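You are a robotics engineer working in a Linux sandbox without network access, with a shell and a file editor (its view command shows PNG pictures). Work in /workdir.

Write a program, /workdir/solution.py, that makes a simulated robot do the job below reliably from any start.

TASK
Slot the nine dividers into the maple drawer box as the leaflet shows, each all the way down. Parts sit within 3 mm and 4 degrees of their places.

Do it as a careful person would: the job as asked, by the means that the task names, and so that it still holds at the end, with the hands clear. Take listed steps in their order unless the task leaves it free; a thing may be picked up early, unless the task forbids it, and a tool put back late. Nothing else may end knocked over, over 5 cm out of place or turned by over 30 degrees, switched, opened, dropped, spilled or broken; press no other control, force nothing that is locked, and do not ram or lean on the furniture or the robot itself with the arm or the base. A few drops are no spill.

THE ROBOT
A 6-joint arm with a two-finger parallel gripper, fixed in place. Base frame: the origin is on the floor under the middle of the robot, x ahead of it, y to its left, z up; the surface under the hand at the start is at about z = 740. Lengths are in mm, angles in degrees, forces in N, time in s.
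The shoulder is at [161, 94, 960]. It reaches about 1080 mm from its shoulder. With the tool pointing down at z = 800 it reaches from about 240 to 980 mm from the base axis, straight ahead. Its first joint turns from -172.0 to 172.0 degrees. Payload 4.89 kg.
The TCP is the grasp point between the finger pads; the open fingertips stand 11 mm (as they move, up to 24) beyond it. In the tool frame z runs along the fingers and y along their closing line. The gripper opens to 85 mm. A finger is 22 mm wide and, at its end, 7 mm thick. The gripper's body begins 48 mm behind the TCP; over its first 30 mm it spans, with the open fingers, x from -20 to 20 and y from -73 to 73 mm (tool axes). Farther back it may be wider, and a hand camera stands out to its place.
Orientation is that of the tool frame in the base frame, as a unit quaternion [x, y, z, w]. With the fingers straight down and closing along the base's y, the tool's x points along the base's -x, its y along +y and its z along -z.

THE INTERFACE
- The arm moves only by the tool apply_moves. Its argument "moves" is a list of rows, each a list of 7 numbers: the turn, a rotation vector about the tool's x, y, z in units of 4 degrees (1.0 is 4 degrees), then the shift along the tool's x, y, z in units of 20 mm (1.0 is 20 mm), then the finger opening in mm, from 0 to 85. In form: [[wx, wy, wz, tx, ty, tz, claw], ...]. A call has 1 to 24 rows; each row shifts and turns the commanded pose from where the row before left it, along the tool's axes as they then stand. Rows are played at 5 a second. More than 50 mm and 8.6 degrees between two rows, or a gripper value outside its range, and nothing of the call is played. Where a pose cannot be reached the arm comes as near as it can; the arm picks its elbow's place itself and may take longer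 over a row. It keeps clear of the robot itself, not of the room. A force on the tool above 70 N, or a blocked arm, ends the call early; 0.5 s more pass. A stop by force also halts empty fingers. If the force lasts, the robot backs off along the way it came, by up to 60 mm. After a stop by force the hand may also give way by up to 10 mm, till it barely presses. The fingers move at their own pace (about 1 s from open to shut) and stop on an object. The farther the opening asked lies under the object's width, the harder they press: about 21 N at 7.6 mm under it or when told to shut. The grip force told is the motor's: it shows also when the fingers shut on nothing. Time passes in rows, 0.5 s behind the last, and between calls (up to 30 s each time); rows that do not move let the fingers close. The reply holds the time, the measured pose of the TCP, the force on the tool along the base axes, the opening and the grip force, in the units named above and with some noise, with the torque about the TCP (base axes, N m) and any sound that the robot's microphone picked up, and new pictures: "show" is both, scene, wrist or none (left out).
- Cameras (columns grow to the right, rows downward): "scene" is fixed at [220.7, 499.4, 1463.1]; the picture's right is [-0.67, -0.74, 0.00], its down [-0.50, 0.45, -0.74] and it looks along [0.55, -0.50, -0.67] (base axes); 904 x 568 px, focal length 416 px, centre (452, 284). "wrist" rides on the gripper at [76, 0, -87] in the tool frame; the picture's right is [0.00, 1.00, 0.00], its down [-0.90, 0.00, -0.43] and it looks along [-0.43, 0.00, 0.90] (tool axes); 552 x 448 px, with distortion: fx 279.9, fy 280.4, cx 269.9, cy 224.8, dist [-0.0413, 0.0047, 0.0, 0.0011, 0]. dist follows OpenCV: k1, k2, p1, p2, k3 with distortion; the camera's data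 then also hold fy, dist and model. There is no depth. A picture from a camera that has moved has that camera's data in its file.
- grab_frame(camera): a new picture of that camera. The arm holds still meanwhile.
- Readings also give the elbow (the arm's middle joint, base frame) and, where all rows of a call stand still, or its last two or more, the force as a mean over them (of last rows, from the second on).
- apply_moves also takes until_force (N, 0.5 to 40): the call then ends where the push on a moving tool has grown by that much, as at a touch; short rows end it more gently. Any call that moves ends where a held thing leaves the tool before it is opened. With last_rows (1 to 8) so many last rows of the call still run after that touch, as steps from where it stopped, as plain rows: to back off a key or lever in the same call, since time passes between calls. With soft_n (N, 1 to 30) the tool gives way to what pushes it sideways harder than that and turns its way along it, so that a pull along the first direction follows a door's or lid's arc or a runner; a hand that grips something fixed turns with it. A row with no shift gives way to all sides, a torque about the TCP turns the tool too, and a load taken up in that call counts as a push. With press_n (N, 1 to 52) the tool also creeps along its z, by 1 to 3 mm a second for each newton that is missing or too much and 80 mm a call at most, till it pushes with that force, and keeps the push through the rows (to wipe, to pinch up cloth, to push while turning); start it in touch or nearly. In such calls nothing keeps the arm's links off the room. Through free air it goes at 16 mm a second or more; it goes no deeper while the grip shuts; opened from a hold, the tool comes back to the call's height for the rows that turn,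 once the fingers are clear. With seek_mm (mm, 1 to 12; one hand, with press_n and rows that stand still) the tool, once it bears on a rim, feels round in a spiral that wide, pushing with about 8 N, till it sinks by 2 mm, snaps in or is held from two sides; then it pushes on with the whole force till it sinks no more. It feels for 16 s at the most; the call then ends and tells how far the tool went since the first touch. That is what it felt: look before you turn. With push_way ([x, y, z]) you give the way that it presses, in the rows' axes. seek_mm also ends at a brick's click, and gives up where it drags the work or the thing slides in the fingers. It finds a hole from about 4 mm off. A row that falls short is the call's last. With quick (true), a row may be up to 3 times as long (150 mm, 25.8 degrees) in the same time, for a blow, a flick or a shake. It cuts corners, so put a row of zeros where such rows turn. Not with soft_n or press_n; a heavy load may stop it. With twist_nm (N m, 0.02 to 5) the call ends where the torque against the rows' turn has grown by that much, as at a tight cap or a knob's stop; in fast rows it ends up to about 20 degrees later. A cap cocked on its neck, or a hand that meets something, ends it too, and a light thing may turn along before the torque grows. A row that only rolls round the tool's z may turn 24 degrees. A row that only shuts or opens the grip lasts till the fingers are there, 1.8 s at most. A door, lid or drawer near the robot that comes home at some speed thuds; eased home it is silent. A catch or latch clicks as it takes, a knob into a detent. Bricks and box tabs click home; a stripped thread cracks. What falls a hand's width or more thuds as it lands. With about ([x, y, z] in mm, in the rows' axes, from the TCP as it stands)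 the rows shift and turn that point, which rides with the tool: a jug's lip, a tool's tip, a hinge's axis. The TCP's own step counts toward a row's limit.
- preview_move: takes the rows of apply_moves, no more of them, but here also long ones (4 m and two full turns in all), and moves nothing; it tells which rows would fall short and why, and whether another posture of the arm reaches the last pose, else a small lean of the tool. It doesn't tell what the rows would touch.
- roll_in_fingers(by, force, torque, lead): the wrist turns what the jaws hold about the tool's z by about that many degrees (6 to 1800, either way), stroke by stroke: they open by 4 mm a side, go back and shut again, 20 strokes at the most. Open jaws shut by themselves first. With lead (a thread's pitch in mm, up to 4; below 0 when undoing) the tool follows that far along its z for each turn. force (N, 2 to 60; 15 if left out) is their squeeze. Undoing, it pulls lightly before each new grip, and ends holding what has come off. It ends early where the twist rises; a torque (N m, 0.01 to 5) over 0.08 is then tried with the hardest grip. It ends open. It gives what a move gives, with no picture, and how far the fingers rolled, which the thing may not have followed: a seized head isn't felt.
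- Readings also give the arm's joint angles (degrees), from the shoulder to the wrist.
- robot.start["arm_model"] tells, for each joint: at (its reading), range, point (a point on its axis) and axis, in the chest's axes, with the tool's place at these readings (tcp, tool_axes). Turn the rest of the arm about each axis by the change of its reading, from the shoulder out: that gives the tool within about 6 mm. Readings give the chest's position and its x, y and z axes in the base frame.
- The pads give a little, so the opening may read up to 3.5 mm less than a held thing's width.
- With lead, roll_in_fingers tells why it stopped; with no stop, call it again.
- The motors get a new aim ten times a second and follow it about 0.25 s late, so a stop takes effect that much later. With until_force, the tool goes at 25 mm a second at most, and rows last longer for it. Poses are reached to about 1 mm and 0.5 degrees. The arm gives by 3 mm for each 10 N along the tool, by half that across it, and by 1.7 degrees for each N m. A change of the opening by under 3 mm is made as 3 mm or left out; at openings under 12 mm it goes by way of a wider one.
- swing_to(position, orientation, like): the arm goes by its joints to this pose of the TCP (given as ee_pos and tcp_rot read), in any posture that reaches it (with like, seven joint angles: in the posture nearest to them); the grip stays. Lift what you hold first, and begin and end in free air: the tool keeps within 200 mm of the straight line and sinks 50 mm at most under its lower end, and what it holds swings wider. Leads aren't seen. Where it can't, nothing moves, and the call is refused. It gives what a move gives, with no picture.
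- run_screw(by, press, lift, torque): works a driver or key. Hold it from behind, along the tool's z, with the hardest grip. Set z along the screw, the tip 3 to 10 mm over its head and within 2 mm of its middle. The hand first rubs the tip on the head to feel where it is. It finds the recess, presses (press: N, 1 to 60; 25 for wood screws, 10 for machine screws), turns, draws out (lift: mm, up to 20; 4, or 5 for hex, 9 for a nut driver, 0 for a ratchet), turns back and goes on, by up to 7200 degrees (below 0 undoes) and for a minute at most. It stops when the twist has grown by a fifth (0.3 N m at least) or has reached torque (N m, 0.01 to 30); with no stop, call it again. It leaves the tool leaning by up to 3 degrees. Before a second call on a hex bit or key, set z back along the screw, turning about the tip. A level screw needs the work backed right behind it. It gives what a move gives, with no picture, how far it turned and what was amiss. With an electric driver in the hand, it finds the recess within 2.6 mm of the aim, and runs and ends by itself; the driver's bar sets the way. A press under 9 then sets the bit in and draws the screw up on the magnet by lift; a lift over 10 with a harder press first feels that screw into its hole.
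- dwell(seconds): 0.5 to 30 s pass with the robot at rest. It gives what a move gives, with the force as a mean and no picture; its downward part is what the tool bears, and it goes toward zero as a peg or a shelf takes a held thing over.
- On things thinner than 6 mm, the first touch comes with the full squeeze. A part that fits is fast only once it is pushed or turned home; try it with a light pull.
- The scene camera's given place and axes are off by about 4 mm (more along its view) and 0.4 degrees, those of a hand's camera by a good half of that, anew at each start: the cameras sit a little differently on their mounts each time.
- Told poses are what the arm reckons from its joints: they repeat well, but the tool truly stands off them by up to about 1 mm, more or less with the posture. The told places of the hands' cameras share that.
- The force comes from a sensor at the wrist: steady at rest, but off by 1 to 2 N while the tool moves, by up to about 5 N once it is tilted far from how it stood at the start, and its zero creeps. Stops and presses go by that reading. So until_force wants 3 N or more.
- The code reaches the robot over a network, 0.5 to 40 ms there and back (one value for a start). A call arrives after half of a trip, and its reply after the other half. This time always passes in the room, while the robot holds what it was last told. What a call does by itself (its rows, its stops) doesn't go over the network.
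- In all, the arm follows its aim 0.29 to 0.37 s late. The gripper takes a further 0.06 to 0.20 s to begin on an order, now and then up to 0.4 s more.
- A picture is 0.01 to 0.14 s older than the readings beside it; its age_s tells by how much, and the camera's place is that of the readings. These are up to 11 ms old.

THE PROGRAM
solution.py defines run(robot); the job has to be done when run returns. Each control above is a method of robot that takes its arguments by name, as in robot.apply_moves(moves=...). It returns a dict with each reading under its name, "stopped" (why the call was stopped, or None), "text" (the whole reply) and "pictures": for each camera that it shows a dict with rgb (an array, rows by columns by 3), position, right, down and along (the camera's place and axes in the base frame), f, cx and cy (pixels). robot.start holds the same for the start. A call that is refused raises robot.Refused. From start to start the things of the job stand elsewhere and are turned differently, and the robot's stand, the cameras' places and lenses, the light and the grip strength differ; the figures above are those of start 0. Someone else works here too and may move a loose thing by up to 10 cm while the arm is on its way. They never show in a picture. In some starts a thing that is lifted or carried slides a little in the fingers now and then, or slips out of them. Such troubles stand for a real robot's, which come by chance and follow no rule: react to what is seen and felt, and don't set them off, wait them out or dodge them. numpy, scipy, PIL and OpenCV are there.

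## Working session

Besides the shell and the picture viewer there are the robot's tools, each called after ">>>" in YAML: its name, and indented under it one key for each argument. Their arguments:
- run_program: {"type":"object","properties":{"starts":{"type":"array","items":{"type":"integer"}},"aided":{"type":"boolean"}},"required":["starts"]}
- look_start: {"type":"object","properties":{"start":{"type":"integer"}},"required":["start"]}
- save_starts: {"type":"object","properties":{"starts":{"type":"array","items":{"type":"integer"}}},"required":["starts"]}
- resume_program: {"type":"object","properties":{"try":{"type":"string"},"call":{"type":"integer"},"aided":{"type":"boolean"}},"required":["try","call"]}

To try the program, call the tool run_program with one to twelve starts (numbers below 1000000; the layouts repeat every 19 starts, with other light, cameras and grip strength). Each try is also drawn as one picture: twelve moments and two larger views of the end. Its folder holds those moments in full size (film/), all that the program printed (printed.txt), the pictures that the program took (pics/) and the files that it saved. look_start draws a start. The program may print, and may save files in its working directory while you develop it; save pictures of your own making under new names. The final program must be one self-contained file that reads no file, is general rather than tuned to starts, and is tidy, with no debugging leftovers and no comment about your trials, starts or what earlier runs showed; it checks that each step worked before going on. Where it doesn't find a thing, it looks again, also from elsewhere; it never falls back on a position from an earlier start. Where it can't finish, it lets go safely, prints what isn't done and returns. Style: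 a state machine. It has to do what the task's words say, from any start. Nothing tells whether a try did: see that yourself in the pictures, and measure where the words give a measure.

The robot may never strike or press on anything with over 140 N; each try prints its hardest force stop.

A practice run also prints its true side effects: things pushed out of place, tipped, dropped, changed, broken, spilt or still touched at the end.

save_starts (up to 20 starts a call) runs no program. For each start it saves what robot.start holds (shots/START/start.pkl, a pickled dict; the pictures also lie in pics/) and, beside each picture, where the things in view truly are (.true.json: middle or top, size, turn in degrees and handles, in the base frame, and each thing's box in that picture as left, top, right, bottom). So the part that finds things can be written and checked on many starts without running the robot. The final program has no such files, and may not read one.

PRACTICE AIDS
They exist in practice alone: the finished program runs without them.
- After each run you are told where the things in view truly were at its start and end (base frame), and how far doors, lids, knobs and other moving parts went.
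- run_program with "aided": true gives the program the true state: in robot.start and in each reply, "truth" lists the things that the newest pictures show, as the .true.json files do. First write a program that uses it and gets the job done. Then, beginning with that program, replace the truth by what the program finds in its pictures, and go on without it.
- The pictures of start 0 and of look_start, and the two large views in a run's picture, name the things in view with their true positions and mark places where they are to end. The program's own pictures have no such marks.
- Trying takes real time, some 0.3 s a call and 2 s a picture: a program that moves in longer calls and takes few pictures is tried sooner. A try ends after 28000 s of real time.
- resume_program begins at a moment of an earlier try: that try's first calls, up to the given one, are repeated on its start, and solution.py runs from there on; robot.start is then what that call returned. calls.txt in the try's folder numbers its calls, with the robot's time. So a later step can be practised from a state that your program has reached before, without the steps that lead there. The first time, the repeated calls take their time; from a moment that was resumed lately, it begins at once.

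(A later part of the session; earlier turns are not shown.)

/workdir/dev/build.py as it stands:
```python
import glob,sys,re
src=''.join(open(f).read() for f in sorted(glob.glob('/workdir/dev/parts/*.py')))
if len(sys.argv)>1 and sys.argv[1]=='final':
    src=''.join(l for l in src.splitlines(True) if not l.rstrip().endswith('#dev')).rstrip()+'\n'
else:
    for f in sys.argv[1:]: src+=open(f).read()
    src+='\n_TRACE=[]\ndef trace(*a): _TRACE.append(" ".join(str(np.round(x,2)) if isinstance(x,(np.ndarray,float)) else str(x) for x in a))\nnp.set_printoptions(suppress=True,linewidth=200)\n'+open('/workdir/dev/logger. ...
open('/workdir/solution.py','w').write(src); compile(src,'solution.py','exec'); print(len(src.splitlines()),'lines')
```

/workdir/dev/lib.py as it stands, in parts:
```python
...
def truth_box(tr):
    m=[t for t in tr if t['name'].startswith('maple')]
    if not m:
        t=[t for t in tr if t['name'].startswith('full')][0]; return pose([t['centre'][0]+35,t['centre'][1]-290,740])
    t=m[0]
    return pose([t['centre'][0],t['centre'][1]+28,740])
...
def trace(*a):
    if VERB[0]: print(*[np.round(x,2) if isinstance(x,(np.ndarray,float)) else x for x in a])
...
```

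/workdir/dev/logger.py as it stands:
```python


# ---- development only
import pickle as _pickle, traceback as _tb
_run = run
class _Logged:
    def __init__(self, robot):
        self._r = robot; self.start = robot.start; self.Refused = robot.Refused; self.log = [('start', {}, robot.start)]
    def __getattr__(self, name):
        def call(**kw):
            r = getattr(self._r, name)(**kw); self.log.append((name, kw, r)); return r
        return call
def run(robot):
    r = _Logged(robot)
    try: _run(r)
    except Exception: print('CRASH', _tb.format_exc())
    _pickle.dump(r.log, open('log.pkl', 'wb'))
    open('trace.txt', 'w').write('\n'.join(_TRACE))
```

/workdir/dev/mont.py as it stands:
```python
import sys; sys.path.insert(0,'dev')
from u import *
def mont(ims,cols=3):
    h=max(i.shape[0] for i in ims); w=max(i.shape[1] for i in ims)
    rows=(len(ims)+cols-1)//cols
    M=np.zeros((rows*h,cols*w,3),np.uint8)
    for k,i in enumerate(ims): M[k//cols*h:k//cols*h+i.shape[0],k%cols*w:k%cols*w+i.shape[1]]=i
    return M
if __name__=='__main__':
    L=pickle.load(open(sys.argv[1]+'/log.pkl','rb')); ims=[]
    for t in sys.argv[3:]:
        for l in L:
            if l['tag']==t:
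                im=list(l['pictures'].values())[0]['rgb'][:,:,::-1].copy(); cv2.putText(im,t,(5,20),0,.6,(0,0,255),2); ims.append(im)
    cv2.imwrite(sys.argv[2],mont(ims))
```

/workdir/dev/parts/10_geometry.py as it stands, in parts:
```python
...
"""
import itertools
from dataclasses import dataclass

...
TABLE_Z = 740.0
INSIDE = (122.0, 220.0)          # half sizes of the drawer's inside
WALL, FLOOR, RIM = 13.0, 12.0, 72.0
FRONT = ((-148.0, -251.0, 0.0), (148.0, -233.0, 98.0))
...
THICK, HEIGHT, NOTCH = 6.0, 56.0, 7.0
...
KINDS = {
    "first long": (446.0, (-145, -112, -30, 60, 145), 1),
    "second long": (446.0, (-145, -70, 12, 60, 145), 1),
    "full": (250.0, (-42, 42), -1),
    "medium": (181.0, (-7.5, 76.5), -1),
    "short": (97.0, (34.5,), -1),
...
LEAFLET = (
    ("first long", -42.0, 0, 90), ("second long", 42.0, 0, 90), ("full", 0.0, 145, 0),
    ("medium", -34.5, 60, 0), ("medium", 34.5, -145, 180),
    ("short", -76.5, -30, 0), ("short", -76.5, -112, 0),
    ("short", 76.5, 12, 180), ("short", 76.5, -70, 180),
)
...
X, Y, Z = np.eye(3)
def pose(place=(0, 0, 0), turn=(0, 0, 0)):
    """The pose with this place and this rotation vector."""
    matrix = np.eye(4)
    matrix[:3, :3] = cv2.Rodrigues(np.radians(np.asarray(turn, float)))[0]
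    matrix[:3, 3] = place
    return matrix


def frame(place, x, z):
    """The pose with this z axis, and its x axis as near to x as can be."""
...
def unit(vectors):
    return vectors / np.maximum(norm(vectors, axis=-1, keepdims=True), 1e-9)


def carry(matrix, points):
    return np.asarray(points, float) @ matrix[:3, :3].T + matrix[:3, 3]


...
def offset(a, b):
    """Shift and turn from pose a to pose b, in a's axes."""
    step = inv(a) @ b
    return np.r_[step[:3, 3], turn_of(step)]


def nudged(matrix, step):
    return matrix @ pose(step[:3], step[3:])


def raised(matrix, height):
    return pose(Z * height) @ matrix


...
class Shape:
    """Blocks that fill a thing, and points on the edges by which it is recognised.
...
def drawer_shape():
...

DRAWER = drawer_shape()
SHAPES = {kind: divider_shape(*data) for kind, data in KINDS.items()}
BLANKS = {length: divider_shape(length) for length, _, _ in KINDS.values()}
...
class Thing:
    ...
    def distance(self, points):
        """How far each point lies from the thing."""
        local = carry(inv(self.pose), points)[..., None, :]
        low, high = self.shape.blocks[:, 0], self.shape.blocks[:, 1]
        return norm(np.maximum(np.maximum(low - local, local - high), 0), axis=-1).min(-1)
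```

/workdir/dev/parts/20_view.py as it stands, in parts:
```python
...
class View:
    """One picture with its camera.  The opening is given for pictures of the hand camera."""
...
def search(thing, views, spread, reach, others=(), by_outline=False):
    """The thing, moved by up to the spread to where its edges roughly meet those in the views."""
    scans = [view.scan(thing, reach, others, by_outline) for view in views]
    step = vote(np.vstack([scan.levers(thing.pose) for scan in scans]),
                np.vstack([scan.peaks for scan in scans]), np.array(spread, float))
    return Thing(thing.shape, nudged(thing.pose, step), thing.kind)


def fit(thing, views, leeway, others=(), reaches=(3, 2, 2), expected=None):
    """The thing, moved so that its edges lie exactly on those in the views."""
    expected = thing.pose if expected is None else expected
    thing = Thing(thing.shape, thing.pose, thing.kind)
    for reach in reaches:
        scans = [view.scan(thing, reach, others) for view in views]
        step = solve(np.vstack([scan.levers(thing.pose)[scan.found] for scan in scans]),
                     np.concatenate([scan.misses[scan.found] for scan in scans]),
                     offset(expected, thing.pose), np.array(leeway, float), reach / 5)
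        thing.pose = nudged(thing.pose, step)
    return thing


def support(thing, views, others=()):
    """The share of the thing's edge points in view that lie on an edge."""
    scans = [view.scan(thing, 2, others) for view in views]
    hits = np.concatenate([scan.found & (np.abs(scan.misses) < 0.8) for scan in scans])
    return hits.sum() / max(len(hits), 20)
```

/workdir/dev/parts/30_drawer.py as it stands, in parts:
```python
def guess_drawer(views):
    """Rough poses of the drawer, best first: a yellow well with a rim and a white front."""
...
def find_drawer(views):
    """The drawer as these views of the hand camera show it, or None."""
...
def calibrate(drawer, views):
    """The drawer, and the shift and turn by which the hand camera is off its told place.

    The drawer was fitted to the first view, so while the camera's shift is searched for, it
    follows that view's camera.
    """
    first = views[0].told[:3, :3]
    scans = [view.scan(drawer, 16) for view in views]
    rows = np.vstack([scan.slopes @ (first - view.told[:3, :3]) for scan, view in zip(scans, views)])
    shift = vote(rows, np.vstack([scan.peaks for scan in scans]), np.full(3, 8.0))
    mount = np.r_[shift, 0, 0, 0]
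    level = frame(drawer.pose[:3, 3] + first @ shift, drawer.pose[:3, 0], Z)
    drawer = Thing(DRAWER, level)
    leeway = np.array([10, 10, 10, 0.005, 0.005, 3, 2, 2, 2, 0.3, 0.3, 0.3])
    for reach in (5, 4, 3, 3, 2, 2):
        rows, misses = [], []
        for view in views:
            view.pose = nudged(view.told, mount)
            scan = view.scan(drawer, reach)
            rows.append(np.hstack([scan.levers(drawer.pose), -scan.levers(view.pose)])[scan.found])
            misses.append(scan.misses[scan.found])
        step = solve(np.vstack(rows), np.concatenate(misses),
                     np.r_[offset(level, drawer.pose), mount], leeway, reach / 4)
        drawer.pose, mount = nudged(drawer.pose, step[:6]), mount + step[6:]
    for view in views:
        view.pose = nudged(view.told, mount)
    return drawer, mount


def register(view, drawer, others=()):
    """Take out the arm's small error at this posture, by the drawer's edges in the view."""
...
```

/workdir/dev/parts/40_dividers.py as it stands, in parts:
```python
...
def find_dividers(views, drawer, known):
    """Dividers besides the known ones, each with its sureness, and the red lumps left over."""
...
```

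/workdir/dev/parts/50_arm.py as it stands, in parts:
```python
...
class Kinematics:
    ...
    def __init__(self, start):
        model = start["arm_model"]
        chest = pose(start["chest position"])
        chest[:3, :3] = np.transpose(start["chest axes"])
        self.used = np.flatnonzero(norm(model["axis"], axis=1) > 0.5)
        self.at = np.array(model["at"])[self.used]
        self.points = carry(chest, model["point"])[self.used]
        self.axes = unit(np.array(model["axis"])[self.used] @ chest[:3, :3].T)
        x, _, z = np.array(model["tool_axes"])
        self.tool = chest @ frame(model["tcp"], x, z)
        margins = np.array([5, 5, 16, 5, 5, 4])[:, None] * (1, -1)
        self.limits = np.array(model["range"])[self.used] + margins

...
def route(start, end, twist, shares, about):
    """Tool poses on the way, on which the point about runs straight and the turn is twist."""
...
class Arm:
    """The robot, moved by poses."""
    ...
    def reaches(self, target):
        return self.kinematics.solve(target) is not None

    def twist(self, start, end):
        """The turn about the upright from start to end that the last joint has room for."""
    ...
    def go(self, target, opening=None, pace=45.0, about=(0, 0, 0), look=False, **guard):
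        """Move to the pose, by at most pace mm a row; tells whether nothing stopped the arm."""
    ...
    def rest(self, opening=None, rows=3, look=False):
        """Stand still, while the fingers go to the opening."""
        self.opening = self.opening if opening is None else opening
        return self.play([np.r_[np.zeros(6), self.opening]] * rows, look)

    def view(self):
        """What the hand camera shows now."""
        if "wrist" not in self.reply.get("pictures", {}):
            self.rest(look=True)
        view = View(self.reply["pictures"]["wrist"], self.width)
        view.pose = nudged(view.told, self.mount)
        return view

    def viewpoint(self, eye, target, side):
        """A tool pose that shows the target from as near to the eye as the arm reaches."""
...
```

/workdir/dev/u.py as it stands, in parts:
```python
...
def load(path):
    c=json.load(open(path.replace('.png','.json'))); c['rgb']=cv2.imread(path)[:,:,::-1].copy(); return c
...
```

```bash
cd /workdir && python3 - <<'E'
p='dev/parts/10_geometry.py'; s=open(p).read()
s=s.replace('''        return norm(np.maximum(np.maximum(low - local, local - high), 0), axis=-1).min(-1)
''','''        return norm(np.maximum(np.maximum(low - local, local - high), 0), axis=-1).min(-1)

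    def extents(self, axes):
        """Middles and half sizes of the thing's blocks along these axes."""
        blocks = self.shape.blocks
        return (carry(self.pose, blocks.mean(1)) @ axes.T,
                np.ptp(blocks, axis=1) / 2 @ np.abs(axes @ self.pose[:3, :3]).T)

    def gap(self, other):
        """How far the two things are apart at least; below 0 where they run into each other."""
        mine, theirs = self.pose[:3, :3].T, other.pose[:3, :3].T
        crosses = np.cross(mine[:, None], theirs).reshape(-1, 3)
        axes = np.vstack([mine, theirs, unit(crosses[norm(crosses, axis=1) > 0.05])])
        (middle_a, half_a), (middle_b, half_b) = self.extents(axes), other.extents(axes)
        return (np.abs(middle_a[:, None] - middle_b) - half_a[:, None] - half_b).max(-1).min()

    @property
    def lowest(self):
        middles, halves = self.extents(Z[None])
        return (middles - halves).min()

    def at(self, place):
        return Thing(self.shape, place, self.kind)

''')
s=s.replace('''DRAWER = drawer_shape()
''','''def fingertip(opening):
    """How far the fingertips stand beyond the TCP."""
    return 24 - 13 * ((opening - 10) / 75) ** 2


@functools.cache
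def hand_shape(opening):
    """The gripper with its camera, in the tool's frame."""
    pad, tip = opening / 2, fingertip(opening)
    finger = [((-11, pad, tip - 38), (11, pad + 7, tip)),
              ((-11, pad, tip - 44), (11, pad + 15, tip - 10)),
              ((-19, pad, -30), (19, min(pad + 36, 73), tip - 42)),
              ((-19, 0, -48), (19, min(pad + 45, 73), -30))]
    mirrored = [((x0, -y1, z0), (x1, -y0, z1)) for (x0, y0, z0), (x1, y1, z1) in finger]
    body = [((-20, -73, -80), (20, 73, -48)), ((-42, -42, -240), (42, 42, -80)),
            ((42, -25, -125), (104, 25, -78)), ((-62, -25, -122), (-42, 25, -85))]
    return Shape(finger + mirrored + body)


DRAWER = drawer_shape()
''')
s=s.replace('import itertools\n','import enum\nimport functools\nimport itertools\n')
open(p,'w').write(s)

p='dev/parts/20_view.py'; s=open(p).read()
s=s.replace("return Thing(thing.shape, nudged(thing.pose, step), thing.kind)","return thing.at(nudged(thing.pose, step))")
s=s.replace("    thing = Thing(thing.shape, thing.pose, thing.kind)\n","")
s=s.replace("        thing.pose = nudged(thing.pose, step)\n","        thing = thing.at(nudged(thing.pose, step))\n")
open(p,'w').write(s)

p='dev/parts/30_drawer.py'; s=open(p).read()
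s=s.replace("np.full(3, 8.0))","np.full(3, 10.0))").replace("3, 2, 2, 2, 0.3, 0.3, 0.3])","3, 2, 2, 4, 0.3, 0.3, 0.3])")
open(p,'w').write(s)

p='dev/parts/40_dividers.py'; s=open(p).read()
s=s.rstrip()+'''


def matches(divider, view, others=()):
    """How well a view from above meets the divider's long edges, and its ends and notches."""
    scan = view.scan(divider, 2, others)
    hits = scan.found * np.exp(-(scan.misses / 0.7) ** 2)
    slopes = np.abs(scan.slopes @ divider.pose[:3, :3])
    ends = slopes[:, 0] > slopes[:, 1]
    return hits[~ends].sum() / max((~ends).sum(), 20), hits[ends].sum() / max(ends.sum(), 6)


def see_held(expected, view):
    """The divider between the fingers, where it may have slid, and how well it matches."""
    def refine(start):
        seen = fit(start, [view], (5, 2, 5, 0.3, 5, 1), reaches=(5, 3, 2, 2), expected=expected.pose)
        sides, ends = matches(seen, view)
        return sides + ends / 2 - 0.01 * norm(offset(expected.pose, seen.pose)), seen

    tries = [refine(expected)]
    for spread, reach in (((5, 2, 5, 0, 4, 0.5), 22), ((10, 2, 10, 0, 10, 0.5), 45)):
        found = search(expected, [view], spread, reach)
        tries += [refine(found.at(found.pose @ pose(X * shift))) for shift in (0, -2.5, 2.5, -5, 5)]
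    score, seen = max(tries, key=lambda entry: entry[0])
    return seen, score


'''
open(p,'w').write(s)

p='dev/parts/50_arm.py'; s=open(p).read()
s=s.replace('''        if "wrist" not in self.reply.get("pictures", {}):
            self.rest(look=True)''','''        if "wrist" not in self.reply.get("pictures", {}):
            self.rest(rows=2, look=True)''')
open(p,'w').write(s.rstrip()+'\n\n\n')
E
cat > dev/parts/60_plan.py <<'E'
# --------------------------------------------------------------------------------- planning

SLIT = 22.0          # opening with which the fingers pass over a divider's faces
BITE = 10.0          # the TCP takes a divider this far under its top edge
LEVELS = (RIM + 22, FRONT[1][2] + 20)     # heights over the table at which dividers are carried
TABLE = Thing(Shape([((0, -2000, -50), (2000, 2000, 0))]), pose(Z * TABLE_Z))
BACKSTAGE = Shape([((INSIDE[0] + 75, -450, 0), (700, 450, 300))])    # where the leaflet stands


@dataclass
class Transfer:
    """How a divider gets to a goal: the tool's pose on it, and the height that it is carried at."""
    divider: Thing
    grip: np.ndarray
    goal: np.ndarray
    level: float

    def over(self, place):
        """The tool's pose with the divider at its carrying height over this place."""
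        return raised(place, TABLE_Z + self.level - self.divider.at(place).lowest) @ self.grip


def seats(drawer, step):
    """The poses in which a divider fills the place that this step of the leaflet gives it."""
    kind, x, y, turn = LEAFLET[step]
    turns = (turn, turn + 180) if kind == "full" else (turn,)
    return [drawer.pose @ pose((x, y, FLOOR + HEIGHT / 2), Z * angle) for angle in turns]


def is_clear(thing, obstacles, margin):
    return all(thing.gap(obstacle) > margin for obstacle in obstacles)


@functools.cache
def face_grips(kind):
    """Tool poses on a divider's top edge, with their costs, that keep an end or notch in view."""
    length, notches, opens = KINDS[kind]
    notches = notches if opens > 0 else ()
    marks = [(x, 0, HEIGHT / 2) for x in (-length / 2, length / 2, *notches)]
    reach = min(length / 2 - 18, 90)
    grips = []
    for x in np.arange(-reach, reach + 1, 4):
        if all(abs(x - notch) > 16 for notch in notches):
            for side, lean in itertools.product((1, -1), (0, -7, 7, -14, 14, -21, 21, -30, 30)):
                grip = pose((x, 0, HEIGHT / 2 - BITE), Y * lean) @ frame((0, 0, 0), side * X, -Z)
                miss = np.abs(carry(inv(grip), marks)[:, 0] - 52).min()
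                if miss < 24:
                    grips.append((miss / 4 + abs(x) / 30 + abs(lean) / 3, grip))
    return grips


class Planner:
    """Chooses grips and ways that the arm reaches and that keep clear of the things around."""

    def __init__(self, arm, drawer, dividers):
        self.arm = arm
        self.obstacles = [TABLE, drawer, *dividers]
        self.backstage = Thing(BACKSTAGE, frame(drawer.pose[:3, 3], X, Z))

    def has_room(self, tool, opening, divider):
        hand = Thing(hand_shape(opening), tool)
        others = [thing for thing in self.obstacles if thing is not divider]
        return is_clear(hand, others, 3) and is_clear(hand, [self.backstage], 0)

    def way_is_free(self, transfer):
        start, end = transfer.over(transfer.divider.pose), transfer.over(transfer.goal)
        if not (self.arm.reaches(start) and self.arm.reaches(end)):
            return False
        others = [thing for thing in self.obstacles if thing is not transfer.divider]
        way = route(start, end, self.arm.twist(start, end), np.linspace(0, 1, 16), (0, 0, 0))
        return all(is_clear(transfer.divider.at(tool @ inv(transfer.grip)), [*others, self.backstage], 14)
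                   and self.has_room(tool, SLIT, transfer.divider) for tool in way)

    def seating(self, divider, goals):
        """The transfer that takes a standing divider straight to one of the goals, or None."""
        options = []
        for goal, (cost, grip) in itertools.product(goals, face_grips(divider.kind)):
            facing = (goal @ grip)[0, 0] + 0.5 * (divider.pose @ grip)[0, 0]
            options.append((cost + facing, grip, goal))
        for _, grip, goal in sorted(options, key=lambda option: option[0]):
            ends = divider.pose @ grip, goal @ grip
            if all(self.arm.reaches(tool) and self.has_room(tool, SLIT, divider) for tool in ends):
                for level in LEVELS:
                    if self.way_is_free(Transfer(divider, grip, goal, level)):
                        return Transfer(divider, grip, goal, level)
        return None


E
cat > dev/t11.py <<'E'
from lib import *
class R: pass
for k in range(19):
    r=R(); r.start=pickle.load(open(f'shots/{k}/start.pkl','rb')); arm=Arm(r)
    tr=json.load(open(glob.glob(f'shots/{k}/pics/*scene.true.json')[0])); tr=tr if isinstance(tr,list) else tr['things']
    B=truth_box(tr); dr=Thing(DRAWER,B)
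    rel=[('first long',-173,0,90),('second long',-209,0,-90),('full',-35,290,0),('medium',-35,390,0),('medium',-35,340,0),('short',45,-410,0),('short',45,-355,0),('short',-105,-410,0),('short',-105,-355,0)]
    loose=[Thing(SHAPES[a],B@pose((x,y,33),Z*t),a) for a,x,y,t in rel]; seated=[]; out=[]; t0=time.time()
    for step in range(9):
        d=loose[0]; P=Planner(arm,dr,loose+seated); T=P.seating(d,seats(dr,step))
        if T is None: out.append('NONE'); g=seats(dr,step)[0]
        else:
            g=T.goal; a,b=T.over(d.pose),T.over(g); tool=g@T.grip
            out.append(f"{T.grip[0,3]:.0f}/{np.degrees(np.arcsin(tool[0,2])) if step>1 else np.degrees(np.arcsin(tool[1,2])):.0f}/{'n' if tool[0,0]<0 else 'f'}/{arm.twist(a,b):.0f}/{T.level:.0f}")
        loose.pop(0); seated.append(d.at(g))
    print(k,B[:2,3],*out,round(time.time()-t0,1))
E
python3 dev/t11.py
```

```text
0 [735. 110.] NONE -18/0/n/180/118 -74/0/n/0/94 -36/0/n/0/94 40/0/n/-180/94 2/0/n/0/118 2/0/n/0/118 -2/0/n/180/118 -2/0/n/180/118 0.9
1 [835.  10.] NONE -18/0/n/180/118 -74/0/n/0/94 -36/0/n/0/94 40/0/n/-180/94 6/7/n/0/118 2/0/n/0/118 -2/0/n/180/118 -2/0/n/180/118 0.7
2 [785. 160.] NONE -18/0/n/180/118 -74/0/n/0/94 -36/0/n/0/94 40/0/n/-180/94 2/0/n/0/118 2/0/n/0/118 -2/0/n/180/118 -2/0/n/180/118 0.7
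3 [685. 160.] NONE -18/0/n/180/118 -74/0/n/0/94 -36/0/n/0/94 40/0/n/-180/94 2/0/n/0/118 2/0/n/0/118 -2/0/n/180/118 -2/0/n/180/118 0.7
4 [835.  60.] NONE -18/0/n/180/118 -74/0/n/0/94 -36/0/n/0/94 40/0/n/-180/94 2/0/n/0/118 2/0/n/0/118 -2/0/n/180/118 -2/0/n/180/118 0.7
5 [785. 110.] NONE -18/0/n/180/118 -74/0/n/0/94 -36/0/n/0/94 40/0/n/-180/94 2/0/n/0/118 2/0/n/0/118 -2/0/n/180/118 -2/0/n/180/118 0.7
6 [785. 110.] NONE -18/0/n/180/118 -74/0/n/0/94 -36/0/n/0/94 40/0/n/-180/94 2/0/n/0/118 2/0/n/0/118 -2/0/n/180/118 -2/0/n/180/118 0.7
7 [785. 110.] NONE -18/0/n/180/118 -74/0/n/0/94 -36/0/n/0/94 40/0/n/-180/94 2/0/n/0/118 2/0/n/0/118 -2/0/n/180/118 -2/0/n/180/118 0.7
8 [885. 110.] NONE -18/0/n/180/118 -74/0/n/0/94 -44/0/n/0/94 -36/0/f/-180/94 6/7/n/0/118 6/7/n/0/118 -6/7/n/180/118 -6/7/n/180/118 1.0
9 [785. 160.] NONE -18/0/n/180/118 -74/0/n/0/94 -36/0/n/0/94 40/0/n/-180/94 2/0/n/0/118 2/0/n/0/118 -2/0/n/180/118 -2/0/n/180/118 0.7
10 [685. 110.] NONE -18/0/n/180/118 -74/0/n/0/94 -36/0/n/0/94 40/0/n/-180/94 2/0/n/0/118 2/0/n/0/118 -2/0/n/180/118 -2/0/n/180/118 0.7
11 [685. 110.] NONE -18/0/n/180/118 -74/0/n/0/94 -36/0/n/0/94 40/0/n/-180/94 2/0/n/0/118 2/0/n/0/118 -2/0/n/180/118 -2/0/n/180/118 0.7
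12 [735. 160.] NONE -18/0/n/180/118 -74/0/n/0/94 -36/0/n/0/94 40/0/n/-180/94 2/0/n/0/118 2/0/n/0/118 -2/0/n/180/118 -2/0/n/180/118 0.7
13 [685. 110.] NONE -18/0/n/180/118 -74/0/n/0/94 -36/0/n/0/94 40/0/n/-180/94 2/0/n/0/118 2/0/n/0/118 -2/0/n/180/118 -2/0/n/180/118 0.7
14 [735.  60.] NONE -18/0/n/180/118 -74/0/n/0/94 -36/0/n/0/94 40/0/n/-180/94 2/0/n/0/118 2/0/n/0/118 -2/0/n/180/118 -2/0/n/180/118 0.7
15 [785.  60.] NONE -18/0/n/180/118 -74/0/n/0/94 -36/0/n/0/94 40/0/n/-180/94 2/0/n/0/118 2/0/n/0/118 -2/0/n/180/118 -2/0/n/180/118 0.7
16 [685. 110.] NONE -18/0/n/180/118 -74/0/n/0/94 -36/0/n/0/94 40/0/n/-180/94 2/0/n/0/118 2/0/n/0/118 -2/0/n/180/118 -2/0/n/180/118 0.7
17 [885.  60.] NONE -18/0/n/180/118 -74/0/n/0/94 -36/0/n/0/94 -36/0/f/-180/94 6/14/n/0/118 6/7/n/0/118 -6/7/n/180/118 10/0/f/-180/118 1.1
18 [885. 160.] NONE -18/0/n/180/118 -74/0/n/0/94 -32/14/n/0/94 NONE 6/7/n/0/118 2/0/n/0/118 -6/7/n/180/118 -6/7/n/180/118 2.0
```

```bash
cd /workdir && python3 - <<'E'
p='dev/parts/10_geometry.py'; s=open(p).read()
s=s.replace('''              ((-19, pad, -30), (19, min(pad + 36, 73), tip - 42)),
              ((-19, 0, -48), (19, min(pad + 45, 73), -30))]''','''              ((-19, pad, -30), (19, min(pad + 28, 73), tip - 42)),
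              ((-19, pad, -34), (19, min(pad + 37, 73), -24)),
              ((-19, 0, -48), (19, min(pad + 45, 73), -32))]''')
open(p,'w').write(s)
p='dev/parts/60_plan.py'; s=open(p).read()
s=s.replace("SLIT = 22.0 ","SLIT = 16.0 ").replace("is_clear(hand, others, 3)","is_clear(hand, others, 1.5)")
open(p,'w').write(s)
E
cat > dev/t12.py <<'E'
from lib import *
class R: pass
r=R(); r.start=pickle.load(open(f'shots/18/start.pkl','rb')); arm=Arm(r); K=arm.kinematics
print(r.start['arm_model'])
for m in (16,10,6):
    K.limits[2,0]=np.array(r.start['arm_model']['range'])[K.used][2,0]+m
    for z in (791,811,862,878,902):
        print(m,z,max(x for x in range(900,1000) if arm.reaches(frame((x,0,z),-X,-Z)))-K.points[0][0],end=' | ')
    print()
E
python3 dev/t12.py; python3 dev/t11.py | cut -c1-170 | sed -n '1p;2p;9p;18p;19p'; grep -h "reach" runs/00[89]_*/full.txt | head
```

```text
{'at': [-11.48, 7.46, 0.0, 95.14, 102.55, 90.0, -11.47], 'range': [[-170.0, 170.0], [-95.0, 112.0], [0.0, 0.0], [2.0, 164.0], [-66.0, 273.0], [-170.0, 170.0], [-175.0, 175.0]], 'point': [[60.0, 0.0, 0.0], [87.5, 135.2, 0.0], [87.5, 135.2, 0.0], [115.5, -4.1, 421.4], [490.4, -80.3, 335.9], [515.7, 44.2, 335.9], [613.6, 24.3, 235.8]], 'axis': [[0.0, 0.0, 1.0], [0.1991, 0.98, 0.0], [0.0, 0.0, 0.0], [0.1991, 0.98, 0.0], [-0.1991, -0.98, 0.0], [-0.98, 0.1991, 0.001], [-0.001, 0.0002, -1.0]], 'slides': [False, False, False, False, False, False, False], 'tcp': [613.5, 24.3, 93.7], 'tool_axes': [[-1.0, 0.0003, 0.001], [0.0003, 1.0, 0.0002], [-0.001, 0.0002, -1.0]]}
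16 791 913.0 | 16 811 911.0 | 16 862 904.0 | 16 878 901.0 | 16 902 895.0 | 
10 791 919.0 | 10 811 917.0 | 10 862 909.0 | 10 878 906.0 | 10 902 901.0 | 
6 791 921.0 | 6 811 919.0 | 6 862 912.0 | 6 878 909.0 | 6 902 904.0 | 
0 [735. 110.] 6/0/f/0/118 -18/0/n/180/118 -74/0/n/0/94 -36/0/n/0/94 40/0/n/-180/94 2/0/n/0/118 2/0/n/0/118 -2/0/n/180/118 -2/0/n/180/118 0.5
1 [835.  10.] 6/0/f/0/118 -18/0/n/180/118 -74/0/n/0/94 -36/0/n/0/94 40/0/n/-180/94 6/7/n/0/118 2/0/n/0/118 -2/0/n/180/118 -2/0/n/180/118 0.4
8 [885. 110.] 6/0/f/0/118 -18/0/n/180/118 -74/0/n/0/94 -44/0/n/0/94 -36/0/f/-180/94 6/7/n/0/118 6/7/n/0/118 -6/7/n/180/118 -6/7/n/180/118 0.7
17 [885.  60.] 6/0/f/0/118 -18/0/n/180/118 -74/0/n/0/94 -36/0/n/0/94 -36/0/f/-180/94 6/14/n/0/118 6/7/n/0/118 -6/7/n/180/118 10/0/f/-180/118 0.8
18 [885. 160.] 6/0/f/0/118 -18/0/n/180/118 -74/0/n/0/94 -32/14/n/0/94 NONE 6/7/n/0/118 2/0/n/0/118 -6/7/n/180/118 -6/7/n/180/118 1.8
```

```bash
cd /workdir && sed -i 's/np.array(\[5, 5, 16, 5, 5, 4\])/np.array([5, 5, 9, 5, 5, 4])/' dev/parts/50_arm.py && cat > dev/parts/70_job.py <<'E'
# ---------------------------------------------------------------------------------- the job

# places of the hand camera: eye, the point looked at (both from the drawer), and the camera's side
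OVERHEAD = ((-80, 0, 370), (-30, 0), -X)
ROUND = (
    ((-60, -230, 370), (-30, -300), -X), ((-40, -400, 370), (20, -400), -X),
    ((-90, -560, 330), (-40, -330), -X), ((-230, -380, 370), (-150, -350), -X),
    ((-220, -130, 370), (-190, -100), -X), ((-350, 0, 330), (-130, 0), -X),
    ((-220, 130, 370), (-190, 100), -X), ((-230, 380, 370), (-150, 350), -X),
    ((-90, 560, 330), (-40, 330), -X), ((-40, 370, 370), (20, 370), -X),
    ((-60, 200, 370), (-30, 280), -X), ((-20, 150, 330), (-20, 60), Y),
    ((-20, -150, 330), (-20, -60), -Y),
)
INSPECTION = (
    ((-20, -230, 280), (-20, -60), -Y), ((-200, -100, 270), (-20, -80), -X),
    ((-200, 100, 270), (-20, 80), -X), ((-20, 230, 280), (-20, 60), Y),
)
HOVER = RIM - FLOOR + 4          # height over its seat at which a divider is lined up
ENTERED = RIM - FLOOR - 7        # height at which its ends are in their grooves
NUDGES = ((1, 0), (-1, 0), (0.5, 1), (0.5, -1), (2, 0), (-2, 0))     # along and across, after a snag


class State(enum.Enum):
    SURVEY = enum.auto()
    PLAN = enum.auto()
    LOCATE = enum.auto()
    GRASP = enum.auto()
    CARRY = enum.auto()
    ALIGN = enum.auto()
    INSERT = enum.auto()
    RELEASE = enum.auto()
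    INSPECT = enum.auto()
    GIVE_UP = enum.auto()
    DONE = enum.auto()


def corner_misses(divider, goal):
    """How far the divider's two lower corners are from their places, in the goal's axes."""
    corners = divider.shape.high * np.array([(-1, 0, -1), (1, 0, -1)])
    return carry(inv(goal) @ divider.pose, corners) - corners


class Job:
    """The state machine: each state is a method that acts, checks, and names the next state."""

    def __init__(self, robot):
        self.robot = robot
        self.arm = Arm(robot)
        self.drawer = None
        self.loose = []
        self.seated = []
        self.transfer = None
        self.slack = np.eye(4)
        self.snags = []
        self.visits = collections.Counter()

    def advance(self, state):
        self.visits[state, len(self.seated)] += 1
        trace("==", state.name, len(self.seated), self.arm.reply["time_s"]) #dev
        if state is not State.GIVE_UP and self.visits[state, len(self.seated)] > 8:
            return State.GIVE_UP
        try:
            return getattr(self, state.name.lower())()
        except self.robot.Refused as refusal:
            print("The robot refused a move:", refusal)
            return State.DONE if state is State.GIVE_UP else State.GIVE_UP

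    # -- helpers

    @property
    def holding(self):
        return self.arm.opening == 0 and self.arm.width > THICK / 2

    def rise(self):
        """Take the hand straight up till it is above the things on the table."""
        missing = TABLE_Z + LEVELS[0] + 20 - Thing(hand_shape(SLIT), self.arm.pose).lowest
        if missing > 5:
            self.arm.go(raised(self.arm.pose, missing))

    def look(self, middle, stations):
        """Views of the hand camera from these places round a point on the table."""
        self.rise()
        views = []
        for eye, target, side in stations:
            tool = self.arm.viewpoint(middle + eye, middle + (*target, 0), side)
            if tool is not None:
                self.arm.go(tool, 0, look=True)
                views.append(self.arm.view())
        return views

    def sight(self):
        """The held divider as the hand camera shows it, or None; also notes its grip anew."""
        view, transfer = self.arm.view(), self.transfer
        tool = view.pose @ inv(self.arm.camera)
        held, score = see_held(transfer.divider.at(tool @ inv(transfer.grip)), view)
        trace("held", offset(tool @ inv(transfer.grip), held.pose), score, self.arm.width) #dev
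        if not self.holding or score < 0.6:
            return None, view
        transfer.grip = inv(held.pose) @ tool
        return held, view

    def sight_in_drawer(self):
        """The held divider, placed by the drawer's edges in the same picture, or None."""
        held, view = self.sight()
        if held is None:
            return None
        first, others = view.pose, [*self.seated, *self.loose, held]
        register(view, self.drawer, others)
        trace("drawer", offset(first, view.pose), support(self.drawer, [view], others)) #dev
        if support(self.drawer, [view], others) < 0.4:
            return None
        self.slack = self.arm.pose @ self.arm.camera @ inv(view.pose)
        return held.at(view.pose @ inv(first) @ held.pose)

    def bring(self, place, **options):
        """Move the held divider to this pose by the drawer, and look."""
        ran = self.arm.go(self.slack @ place @ self.transfer.grip, look=True, **options)
        trace("bring", self.arm.reply["stopped"], self.arm.force, np.array(self.arm.reply["moment"])) #dev
        return ran

    def put_back(self):
        """Stand a divider that is still held where it was taken from, and let go."""
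        transfer = self.transfer
        if self.holding:
            self.arm.go(raised(self.arm.pose, max(0, transfer.over(transfer.goal)[2, 3] - self.arm.pose[2, 3])))
            self.arm.go(transfer.over(transfer.divider.pose))
            self.arm.go(raised(transfer.divider.pose, -2) @ transfer.grip, until_force=5)
        self.arm.rest(SLIT)
        self.rise()
        return State.SURVEY

    # -- states

    def survey(self):
        """Find the drawer, calibrate the hand camera on it, and find the dividers."""
        scene = View(self.robot.grab_frame(camera="scene")["pictures"]["scene"])
        guesses = guess_drawer([scene, self.arm.view()])
        for guess in ([self.drawer.pose] if self.drawer else []) + guesses:
            views = self.look(guess[:3, 3], [OVERHEAD])
            drawer = views and find_drawer(views)
            if drawer:
                break
        else:
            return State.SURVEY
        views += self.look(drawer.pose[:3, 3], ROUND)
        self.drawer, self.arm.mount = calibrate(drawer, views)
        self.seated = [divider.at(seats(self.drawer, step)[0]) for step, divider in enumerate(self.seated)]
        found, lumps = find_dividers(views, self.drawer, self.seated)
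        self.loose = list(found)
        trace("drawer", offset(np.eye(4), self.drawer.pose), self.arm.mount, [(len(l), l.mean(0).round()) for l in lumps]) #dev
        for d in found: trace("  ", d.kind, offset(self.drawer.pose, d.pose), found[d]) #dev
        return State.PLAN

    def plan(self):
        """Choose the divider for the leaflet's next step, and the grip on it."""
        step = len(self.seated)
        if step == len(LEAFLET):
            return State.INSPECT
        planner = Planner(self.arm, self.drawer, self.loose + self.seated)
        fitting = [divider for divider in self.loose if divider.kind == LEAFLET[step][0]]
        for divider in sorted(fitting, key=lambda divider: -norm(divider.pose[:2, 3])):
            self.transfer = divider.pose[2, 2] > 0.8 and planner.seating(divider, seats(self.drawer, step))
            if self.transfer:
                self.snags = []
                return State.LOCATE
        return State.GIVE_UP

    def locate(self):
        """Look at the divider from over its grip, to see that it is still there."""
        divider = self.transfer.divider
        self.rise()
        self.arm.go(self.transfer.over(divider.pose), SLIT, look=True)
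        view = self.arm.view()
        others = [self.drawer, *(thing for thing in self.loose + self.seated if thing is not divider)]
        seen = search(divider, [view], (3, 3, 0, 0, 0, 0.7), 9, others)
        seen = fit(seen, [view], (2, 3, 0.4, 0.3, 0.2, 1), others, expected=divider.pose)
        sides, ends = matches(seen, view, others)
        trace("locate", offset(divider.pose, seen.pose), sides, ends, offset(divider.pose, divider.pose @ self.transfer.grip)) #dev
        if sides < 0.5 or ends < 0.2:
            return State.SURVEY
        divider.pose = seen.pose
        return State.GRASP

    def grasp(self):
        """Go down over the divider's top edge and shut the fingers on it."""
        tool = self.transfer.divider.pose @ self.transfer.grip
        self.arm.go(raised(tool, 42))
        if self.arm.go(tool, until_force=6):
            self.arm.rest(0, rows=4)
            trace("grasp", self.arm.width, self.arm.force, offset(tool, self.arm.pose)) #dev
            if self.holding and self.arm.width < THICK + 2:
                self.loose.remove(self.transfer.divider)
                return State.CARRY
        self.arm.rest(SLIT)
        return State.SURVEY

    def carry(self):
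        """Lift the divider, level it if it slid, and take it over its goal."""
        transfer = self.transfer
        for place in (transfer.divider.pose, transfer.divider.pose, transfer.goal):
            if norm(offset(self.arm.pose, transfer.over(place))) > 2.5:
                self.arm.go(transfer.over(place), look=True)
                trace("carried", self.arm.reply["stopped"], self.arm.pose[:3, 3], [l for l in self.arm.reply["text"].split("\n") if "heard" in l]) #dev
                if self.sight()[0] is None:
                    print("LOST", len(self.seated), self.arm.reply["time_s"], (self.arm.pose[:3, 3] - self.drawer.pose[:3, 3]).round(), self.arm.reply["stopped"], self.arm.width) #dev
                    return self.put_back()
        return State.ALIGN

    def align(self):
        """Line the divider up just over its grooves."""
        along, across = NUDGES[(len(self.snags) - 1) % len(NUDGES)] if self.snags else (0, 0)
        along *= -self.snags[0] if self.snags else 0
        self.aim = self.transfer.goal @ pose((along, across, 0))
        for _ in range(6):
            held = self.sight_in_drawer()
            if held is None:
                return self.put_back()
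            misses = corner_misses(held, raised(self.aim, HOVER))
            trace("misses", misses.ravel()) #dev
            if np.abs(misses[:, :2]).max() < 0.7 and np.abs(misses[:, 2]).max() < 2:
                break
            self.bring(raised(self.aim, HOVER), pace=15)
        return State.INSERT

    def insert(self):
        """Lower the divider into its grooves and on to the floor, watching for a snag."""
        for height, force in ((ENTERED, 5), (-2, 9)):
            self.bring(raised(self.aim, height), pace=5, until_force=force)
            held = self.sight_in_drawer()
            if held is None:
                return self.put_back()
            lags = corner_misses(held, raised(self.aim, max(height, 0)))[:, 2]
            trace("in", corner_misses(held, raised(self.aim, max(height, 0))).ravel()) #dev
            if lags.max() > 2.5:
                print("SNAG", len(self.seated), height, lags.round(1), self.arm.reply["stopped"]) #dev
                self.snags.append(np.sign(lags[1] - lags[0]))
                self.arm.go(raised(self.arm.pose, HOVER + 4 - max(height, 0) - lags.min()), pace=10, look=True)
                return State.ALIGN
        return State.RELEASE

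    def release(self):
        """Let go, and see from above that the divider stayed in its seat."""
        transfer = self.transfer
        self.arm.rest(SLIT)
        self.arm.go(raised(self.arm.pose, LEVELS[0] - FLOOR), look=True)
        view = self.arm.view()
        divider, others = transfer.divider.at(transfer.goal), [self.drawer, *self.seated]
        register(view, self.drawer, [divider, *self.seated])
        seen = fit(divider, [view], (1, 1, 1, 0.5, 0.3, 0.3), others)
        trace("released", offset(divider.pose, seen.pose), matches(seen, view, others)) #dev
        if matches(seen, view, others)[0] < 0.5:
            return State.SURVEY
        self.seated.append(divider)
        return State.PLAN

    def inspect(self):
        """Look at the finished work from all sides."""
        views = self.look(self.drawer.pose[:3, 3], INSPECTION)
        for view in views:
            register(view, self.drawer, self.seated)
        for divider in self.seated:
            others = [self.drawer, *(other for other in self.seated if other is not divider)]
            seen = fit(divider, views, (2, 2, 3, 1, 1, 1), others)
            trace("end", divider.kind, corner_misses(seen, divider.pose).ravel(), support(seen, views, others)) #dev
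        print("All nine dividers are seated.")
        return State.DONE

    def give_up(self):
        """Let go safely and tell what is left to do."""
        if self.transfer:
            self.put_back()
        left = [kind for kind, *_ in LEAFLET[len(self.seated):]]
        print("Not done. These dividers are not seated:", ", ".join(left))
        return State.DONE


def run(robot):
    job, state = Job(robot), State.SURVEY
    while state is not State.DONE:
        state = job.advance(state)
E
sed -i 's/^import enum$/import collections\nimport enum/' dev/parts/10_geometry.py; python3 dev/build.py
```

```text
1284 lines
```

>>> run_program:
  starts: [0]
  aided: true

```text
start 0: the program ran to its end; ended at 235 s after 103 calls; force stops 0; side effects: none; picture: runs/011_start0/film.png
truly, at the start (base frame, mm): long divider middle [562.0, 110.0, 773.0], turned -90.0 degrees; long divider middle [526.0, 110.0, 773.0], turned 90.0 degrees; full cross divider middle [700.0, 400.0, 773.0], turned 0.0 degrees; medium cross divider middle [700.0, 450.0, 773.0], turned 0.0 degrees; medium cross divider middle [700.0, 500.0, 773.0], turned 0.0 degrees; short cross divider middle [630.0, -245.0, 773.0], turned 0.0 degrees; short cross divider middle [630.0, -300.0, 773.0], turned 0.0 degrees; short cross divider middle [780.0, -245.0, 773.0], turned 0.0 degrees; short cross divider middle [780.0, -300.0, 773.0], turned 0.0 degrees
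truly, at the end (base frame, mm): long divider middle [693.0, 110.0, 780.0], turned -90.0 degrees; long divider middle [777.0, 110.0, 780.0], turned -90.0 degrees; full cross divider middle [751.0, 400.0, 772.0], turned 0.0 degrees; medium cross divider middle [700.0, 450.0, 773.0], turned 0.0 degrees; medium cross divider middle [700.0, 500.0, 773.0], turned 0.0 degrees; short cross divider middle [630.0, -245.0, 773.0], turned 0.0 degrees; short cross divider middle [630.0, -300.0, 773.0], turned 0.0 degrees; maple drawer box middle [735.0, 82.0, 789.0], turned -90.0 degrees
SNAG 2 -2 [4.  0.1] None
SNAG 2 53.0 [ 3.6 -0.3] None
SNAG 2 -2 [30.5 25.8] stopped in row 7: the force on the tool changed by as much as was asked; the commanded pose now lies on the row's line, as far along as the tool got
SNAG 2 -2 [ 9.3 18.9] stopped in row 9: the force on the tool changed by as much as was asked; the commanded pose now lies on the row's line, as far along as the tool got
SNAG 2 -2 [28.4 25.3] stopped in row 8: the force on the tool changed by as much as was asked; the commanded pose now lies on the row's line, as far along as the tool got
SNAG 2 -2 [28.9 24.7] stopped in row 8: the force on the tool changed by as much as was asked; the commanded pose now lies on the row's line, as far along as the tool got
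SNAG 2 53.0 [-5.7  2.8] None
SNAG 2 -2 [25.1 23.6] stopped in row 9: the force on the tool changed by as much as was asked; the commanded pose now lies on the row's line, as far along as the tool got
Not done. These dividers are not seated: full, medium, medium, short, short, short, short
```

```bash
cd /workdir && head -75 runs/011_start0/trace.txt | cut -c1-210
```

```text
== SURVEY 0 0.0
try 446.0 [108. 462.] 3 [560.98 110.2  773.04] [1. 0. 0.] 0.8 True
marks [((-145, -1), 0.4), ((-145, 1), 1.03), ((-60, -1), 0.41), ((-60, 1), 1.22), ((30, -1), 0.32), ((30, 1), 1.45), ((112, -1), 0.45), ((112, 1), 1.1), ((145, -1), 0.44), ((145, 1), 1.07)]
try 250.0 [ 68. 253.] 3 [699.1  400.58 773.5 ] [0.   1.   0.02] 0.82 True
marks [((-42, 1), 1.31), ((42, 1), 1.82)]
try 446.0 [123. 462.] 3 [525.5  110.23 772.91] [ 1.   -0.    0.02] 0.81 True
marks [((-145, -1), 0.25), ((-145, 1), 1.22), ((-70, -1), 0.29), ((-70, 1), 1.52), ((12, -1), 0.29), ((12, 1), 1.49), ((60, -1), 0.27), ((60, 1), 1.41), ((145, -1), 0.27), ((145, 1), 1.35)]
try 97.0 [ 63. 105.] 1 [ 779.21 -300.38  772.72] [-0.   -1.    0.03] 0.78 True
marks [((34.5, 1), 0.4)]
try 97.0 [66. 96.] 3 [ 629.09 -299.93  773.23] [-0.   -1.    0.02] 0.84 True
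marks [((34.5, 1), 1.36)]
try 97.0 [50. 84.] 1 [1007.5    72.48  798.74] [ 0.63 -0.41  0.66] 0.45 False
try 97.0 [53. 83.] 1 [1013.12   45.01  786.8 ] [ 0.66 -0.21  0.72] 0.47 False
try 97.0 [44. 86.] 3 [1008.01   76.76  812.08] [ 0.85 -0.47  0.24] 0.46 False
try 181.0 [ 60. 183.] 1 [698.94 501.26 772.54] [0.01 1.   0.04] 0.68 True
marks [((-76.5, 1), 1.28), ((7.5, 1), 0.69)]
try 97.0 [60. 99.] 1 [ 778.83 -244.81  772.81] [ 0.   -1.    0.01] 0.79 True
marks [((34.5, 1), 1.37)]
try 97.0 [63. 96.] 1 [ 629.05 -244.99  773.07] [ 0.   -1.    0.01] 0.79 True
marks [((34.5, 1), 1.7)]
try 181.0 [ 66. 183.] 3 [698.92 450.08 773.56] [-0. -1. -0.] 0.8 True
marks [((-7.5, 1), 1.53), ((76.5, 1), 1.65)]
drawer [734.1  110.34 739.73   0.     0.    -0.02] [ 0.13  1.04 -3.37  0.14  0.02 -0.06] []
   first long [-173.14   -0.16   33.42   -0.08   -0.02   90.03] 1.9079516
   full [-35.19 290.17  33.74   0.02  -1.46 179.97] 3.7853103
   second long [-208.62   -0.17   33.25    0.71   -0.81  -89.98] 3.5965018
   short [  45.12 -410.57   32.99   -1.46    0.01    0.  ] 1.3915628
   short [-104.87 -410.09   33.42   -0.52   -0.02   -0.09] 1.7705448
   medium [-35.16 390.45  33.26   1.62   0.02  -0.06] 3.3381243
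   short [  44.87 -355.1    33.16   -0.21    0.15    0.03] 1.8351638
   short [-104.95 -355.26   33.33   -0.63    0.17    0.07] 1.7176801
   medium [-35.29 339.73  33.72   0.11  -0.01   0.  ] 3.4293015
== PLAN 0 47.6
== LOCATE 0 47.6
locate [ 0.21 -0.73  0.    0.   -0.04 -0.08] 0.9 0.93 [  6.   0.  18. 180.   0.   0.]
== GRASP 0 64.8
grasp 6.1 [ 0.14 -0.03 -0.32] [ 0.97  0.12 -0.04  0.3   0.4   0.02]
== CARRY 0 71.3
carried None [561.2 117.3 904. ] []
held [-1.48 -0.93  0.46 -0.06  0.31  0.06] 1.32 6.1
carried None [691.3 117.7 903.6] []
held [-0.02 -0.03 -0.79 -0.04 -0.27  0.01] 1.29 6.1
== ALIGN 0 75.5
held [-0.01 -0.01 -0.09 -0.03 -0.03 -0.  ] 1.29 6.1
drawer [-0.37  0.19  0.13  0.   -0.    0.  ] 0.94
misses [-0.06  1.19 41.15 -0.06  0.7  41.22]
bring None [ 0.77 -0.32 -1.  ] [0.   0.06 0.  ]
held [ 0.08  0.01  0.3  -0.01  0.02 -0.01] 1.32 6.1
drawer [-0.63  0.05  0.23  0.01 -0.02  0.01] 0.96
misses [ 0.04  0.21 -0.84  0.03 -0.47  1.88]
== INSERT 0 77.6
bring None [ 0.83 -0.4  -1.09] [ 0.04  0.03 -0.05]
held [-0.09  0.    0.43 -0.    0.21 -0.11] 1.29 6.1
drawer [-0.25  0.15  0.42  0.02 -0.01  0.02] 0.96
in [-0.43 -0.5   2.28 -0.44  0.23 -1.01]
bring None [ 1.29 -1.76  3.35] [-0.03  0.07 -0.01]
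held [ 0.14 -0.02  0.42  0.04 -0.06  0.03] 1.23 6.1
drawer [-0.36 -0.3   0.31  0.   -0.02  0.03] 1.0
in [ 0.71 -0.11  0.66  0.71  0.05  0.62]
== RELEASE 0 83.1
released [0.48 0.07 0.12 0.   0.04 0.03] (np.float64(0.900922192571238), np.float64(0.8734456897270494))
== PLAN 1 87.1
== LOCATE 1 87.1
locate [-0.17  0.5   0.02 -0.02 -0.01 -0.04] 0.89 0.82 [ -18.    0.   18.   -0. -180.   -0.]
== GRASP 1 89.5
grasp 6.1 [ 0.05 -0.42  0.08] [-0.11  0.21 -0.3  -0.1  -0.01  0.12]
== CARRY 1 96.0
carried None [526.  128.6 903.7] []
held [ 0.26  0.98  0.15 -0.1  -0.15 -0.02] 1.34 6.1
carried None [777.3  92.6 904.1] []
held [-0.13  0.02 -0.08 -0.06  0.21  0.02] 1.31 6.1
== ALIGN 1 106.3
held [-0.02 -0.01 -0.13 -0.05  0.08  0.01] 1.31 6.1
drawer [-0.1   0.14  0.74  0.02 -0.02 -0.  ] 0.92
misses [ 1.   -0.58 43.21  1.   -0.93 40.56]
```

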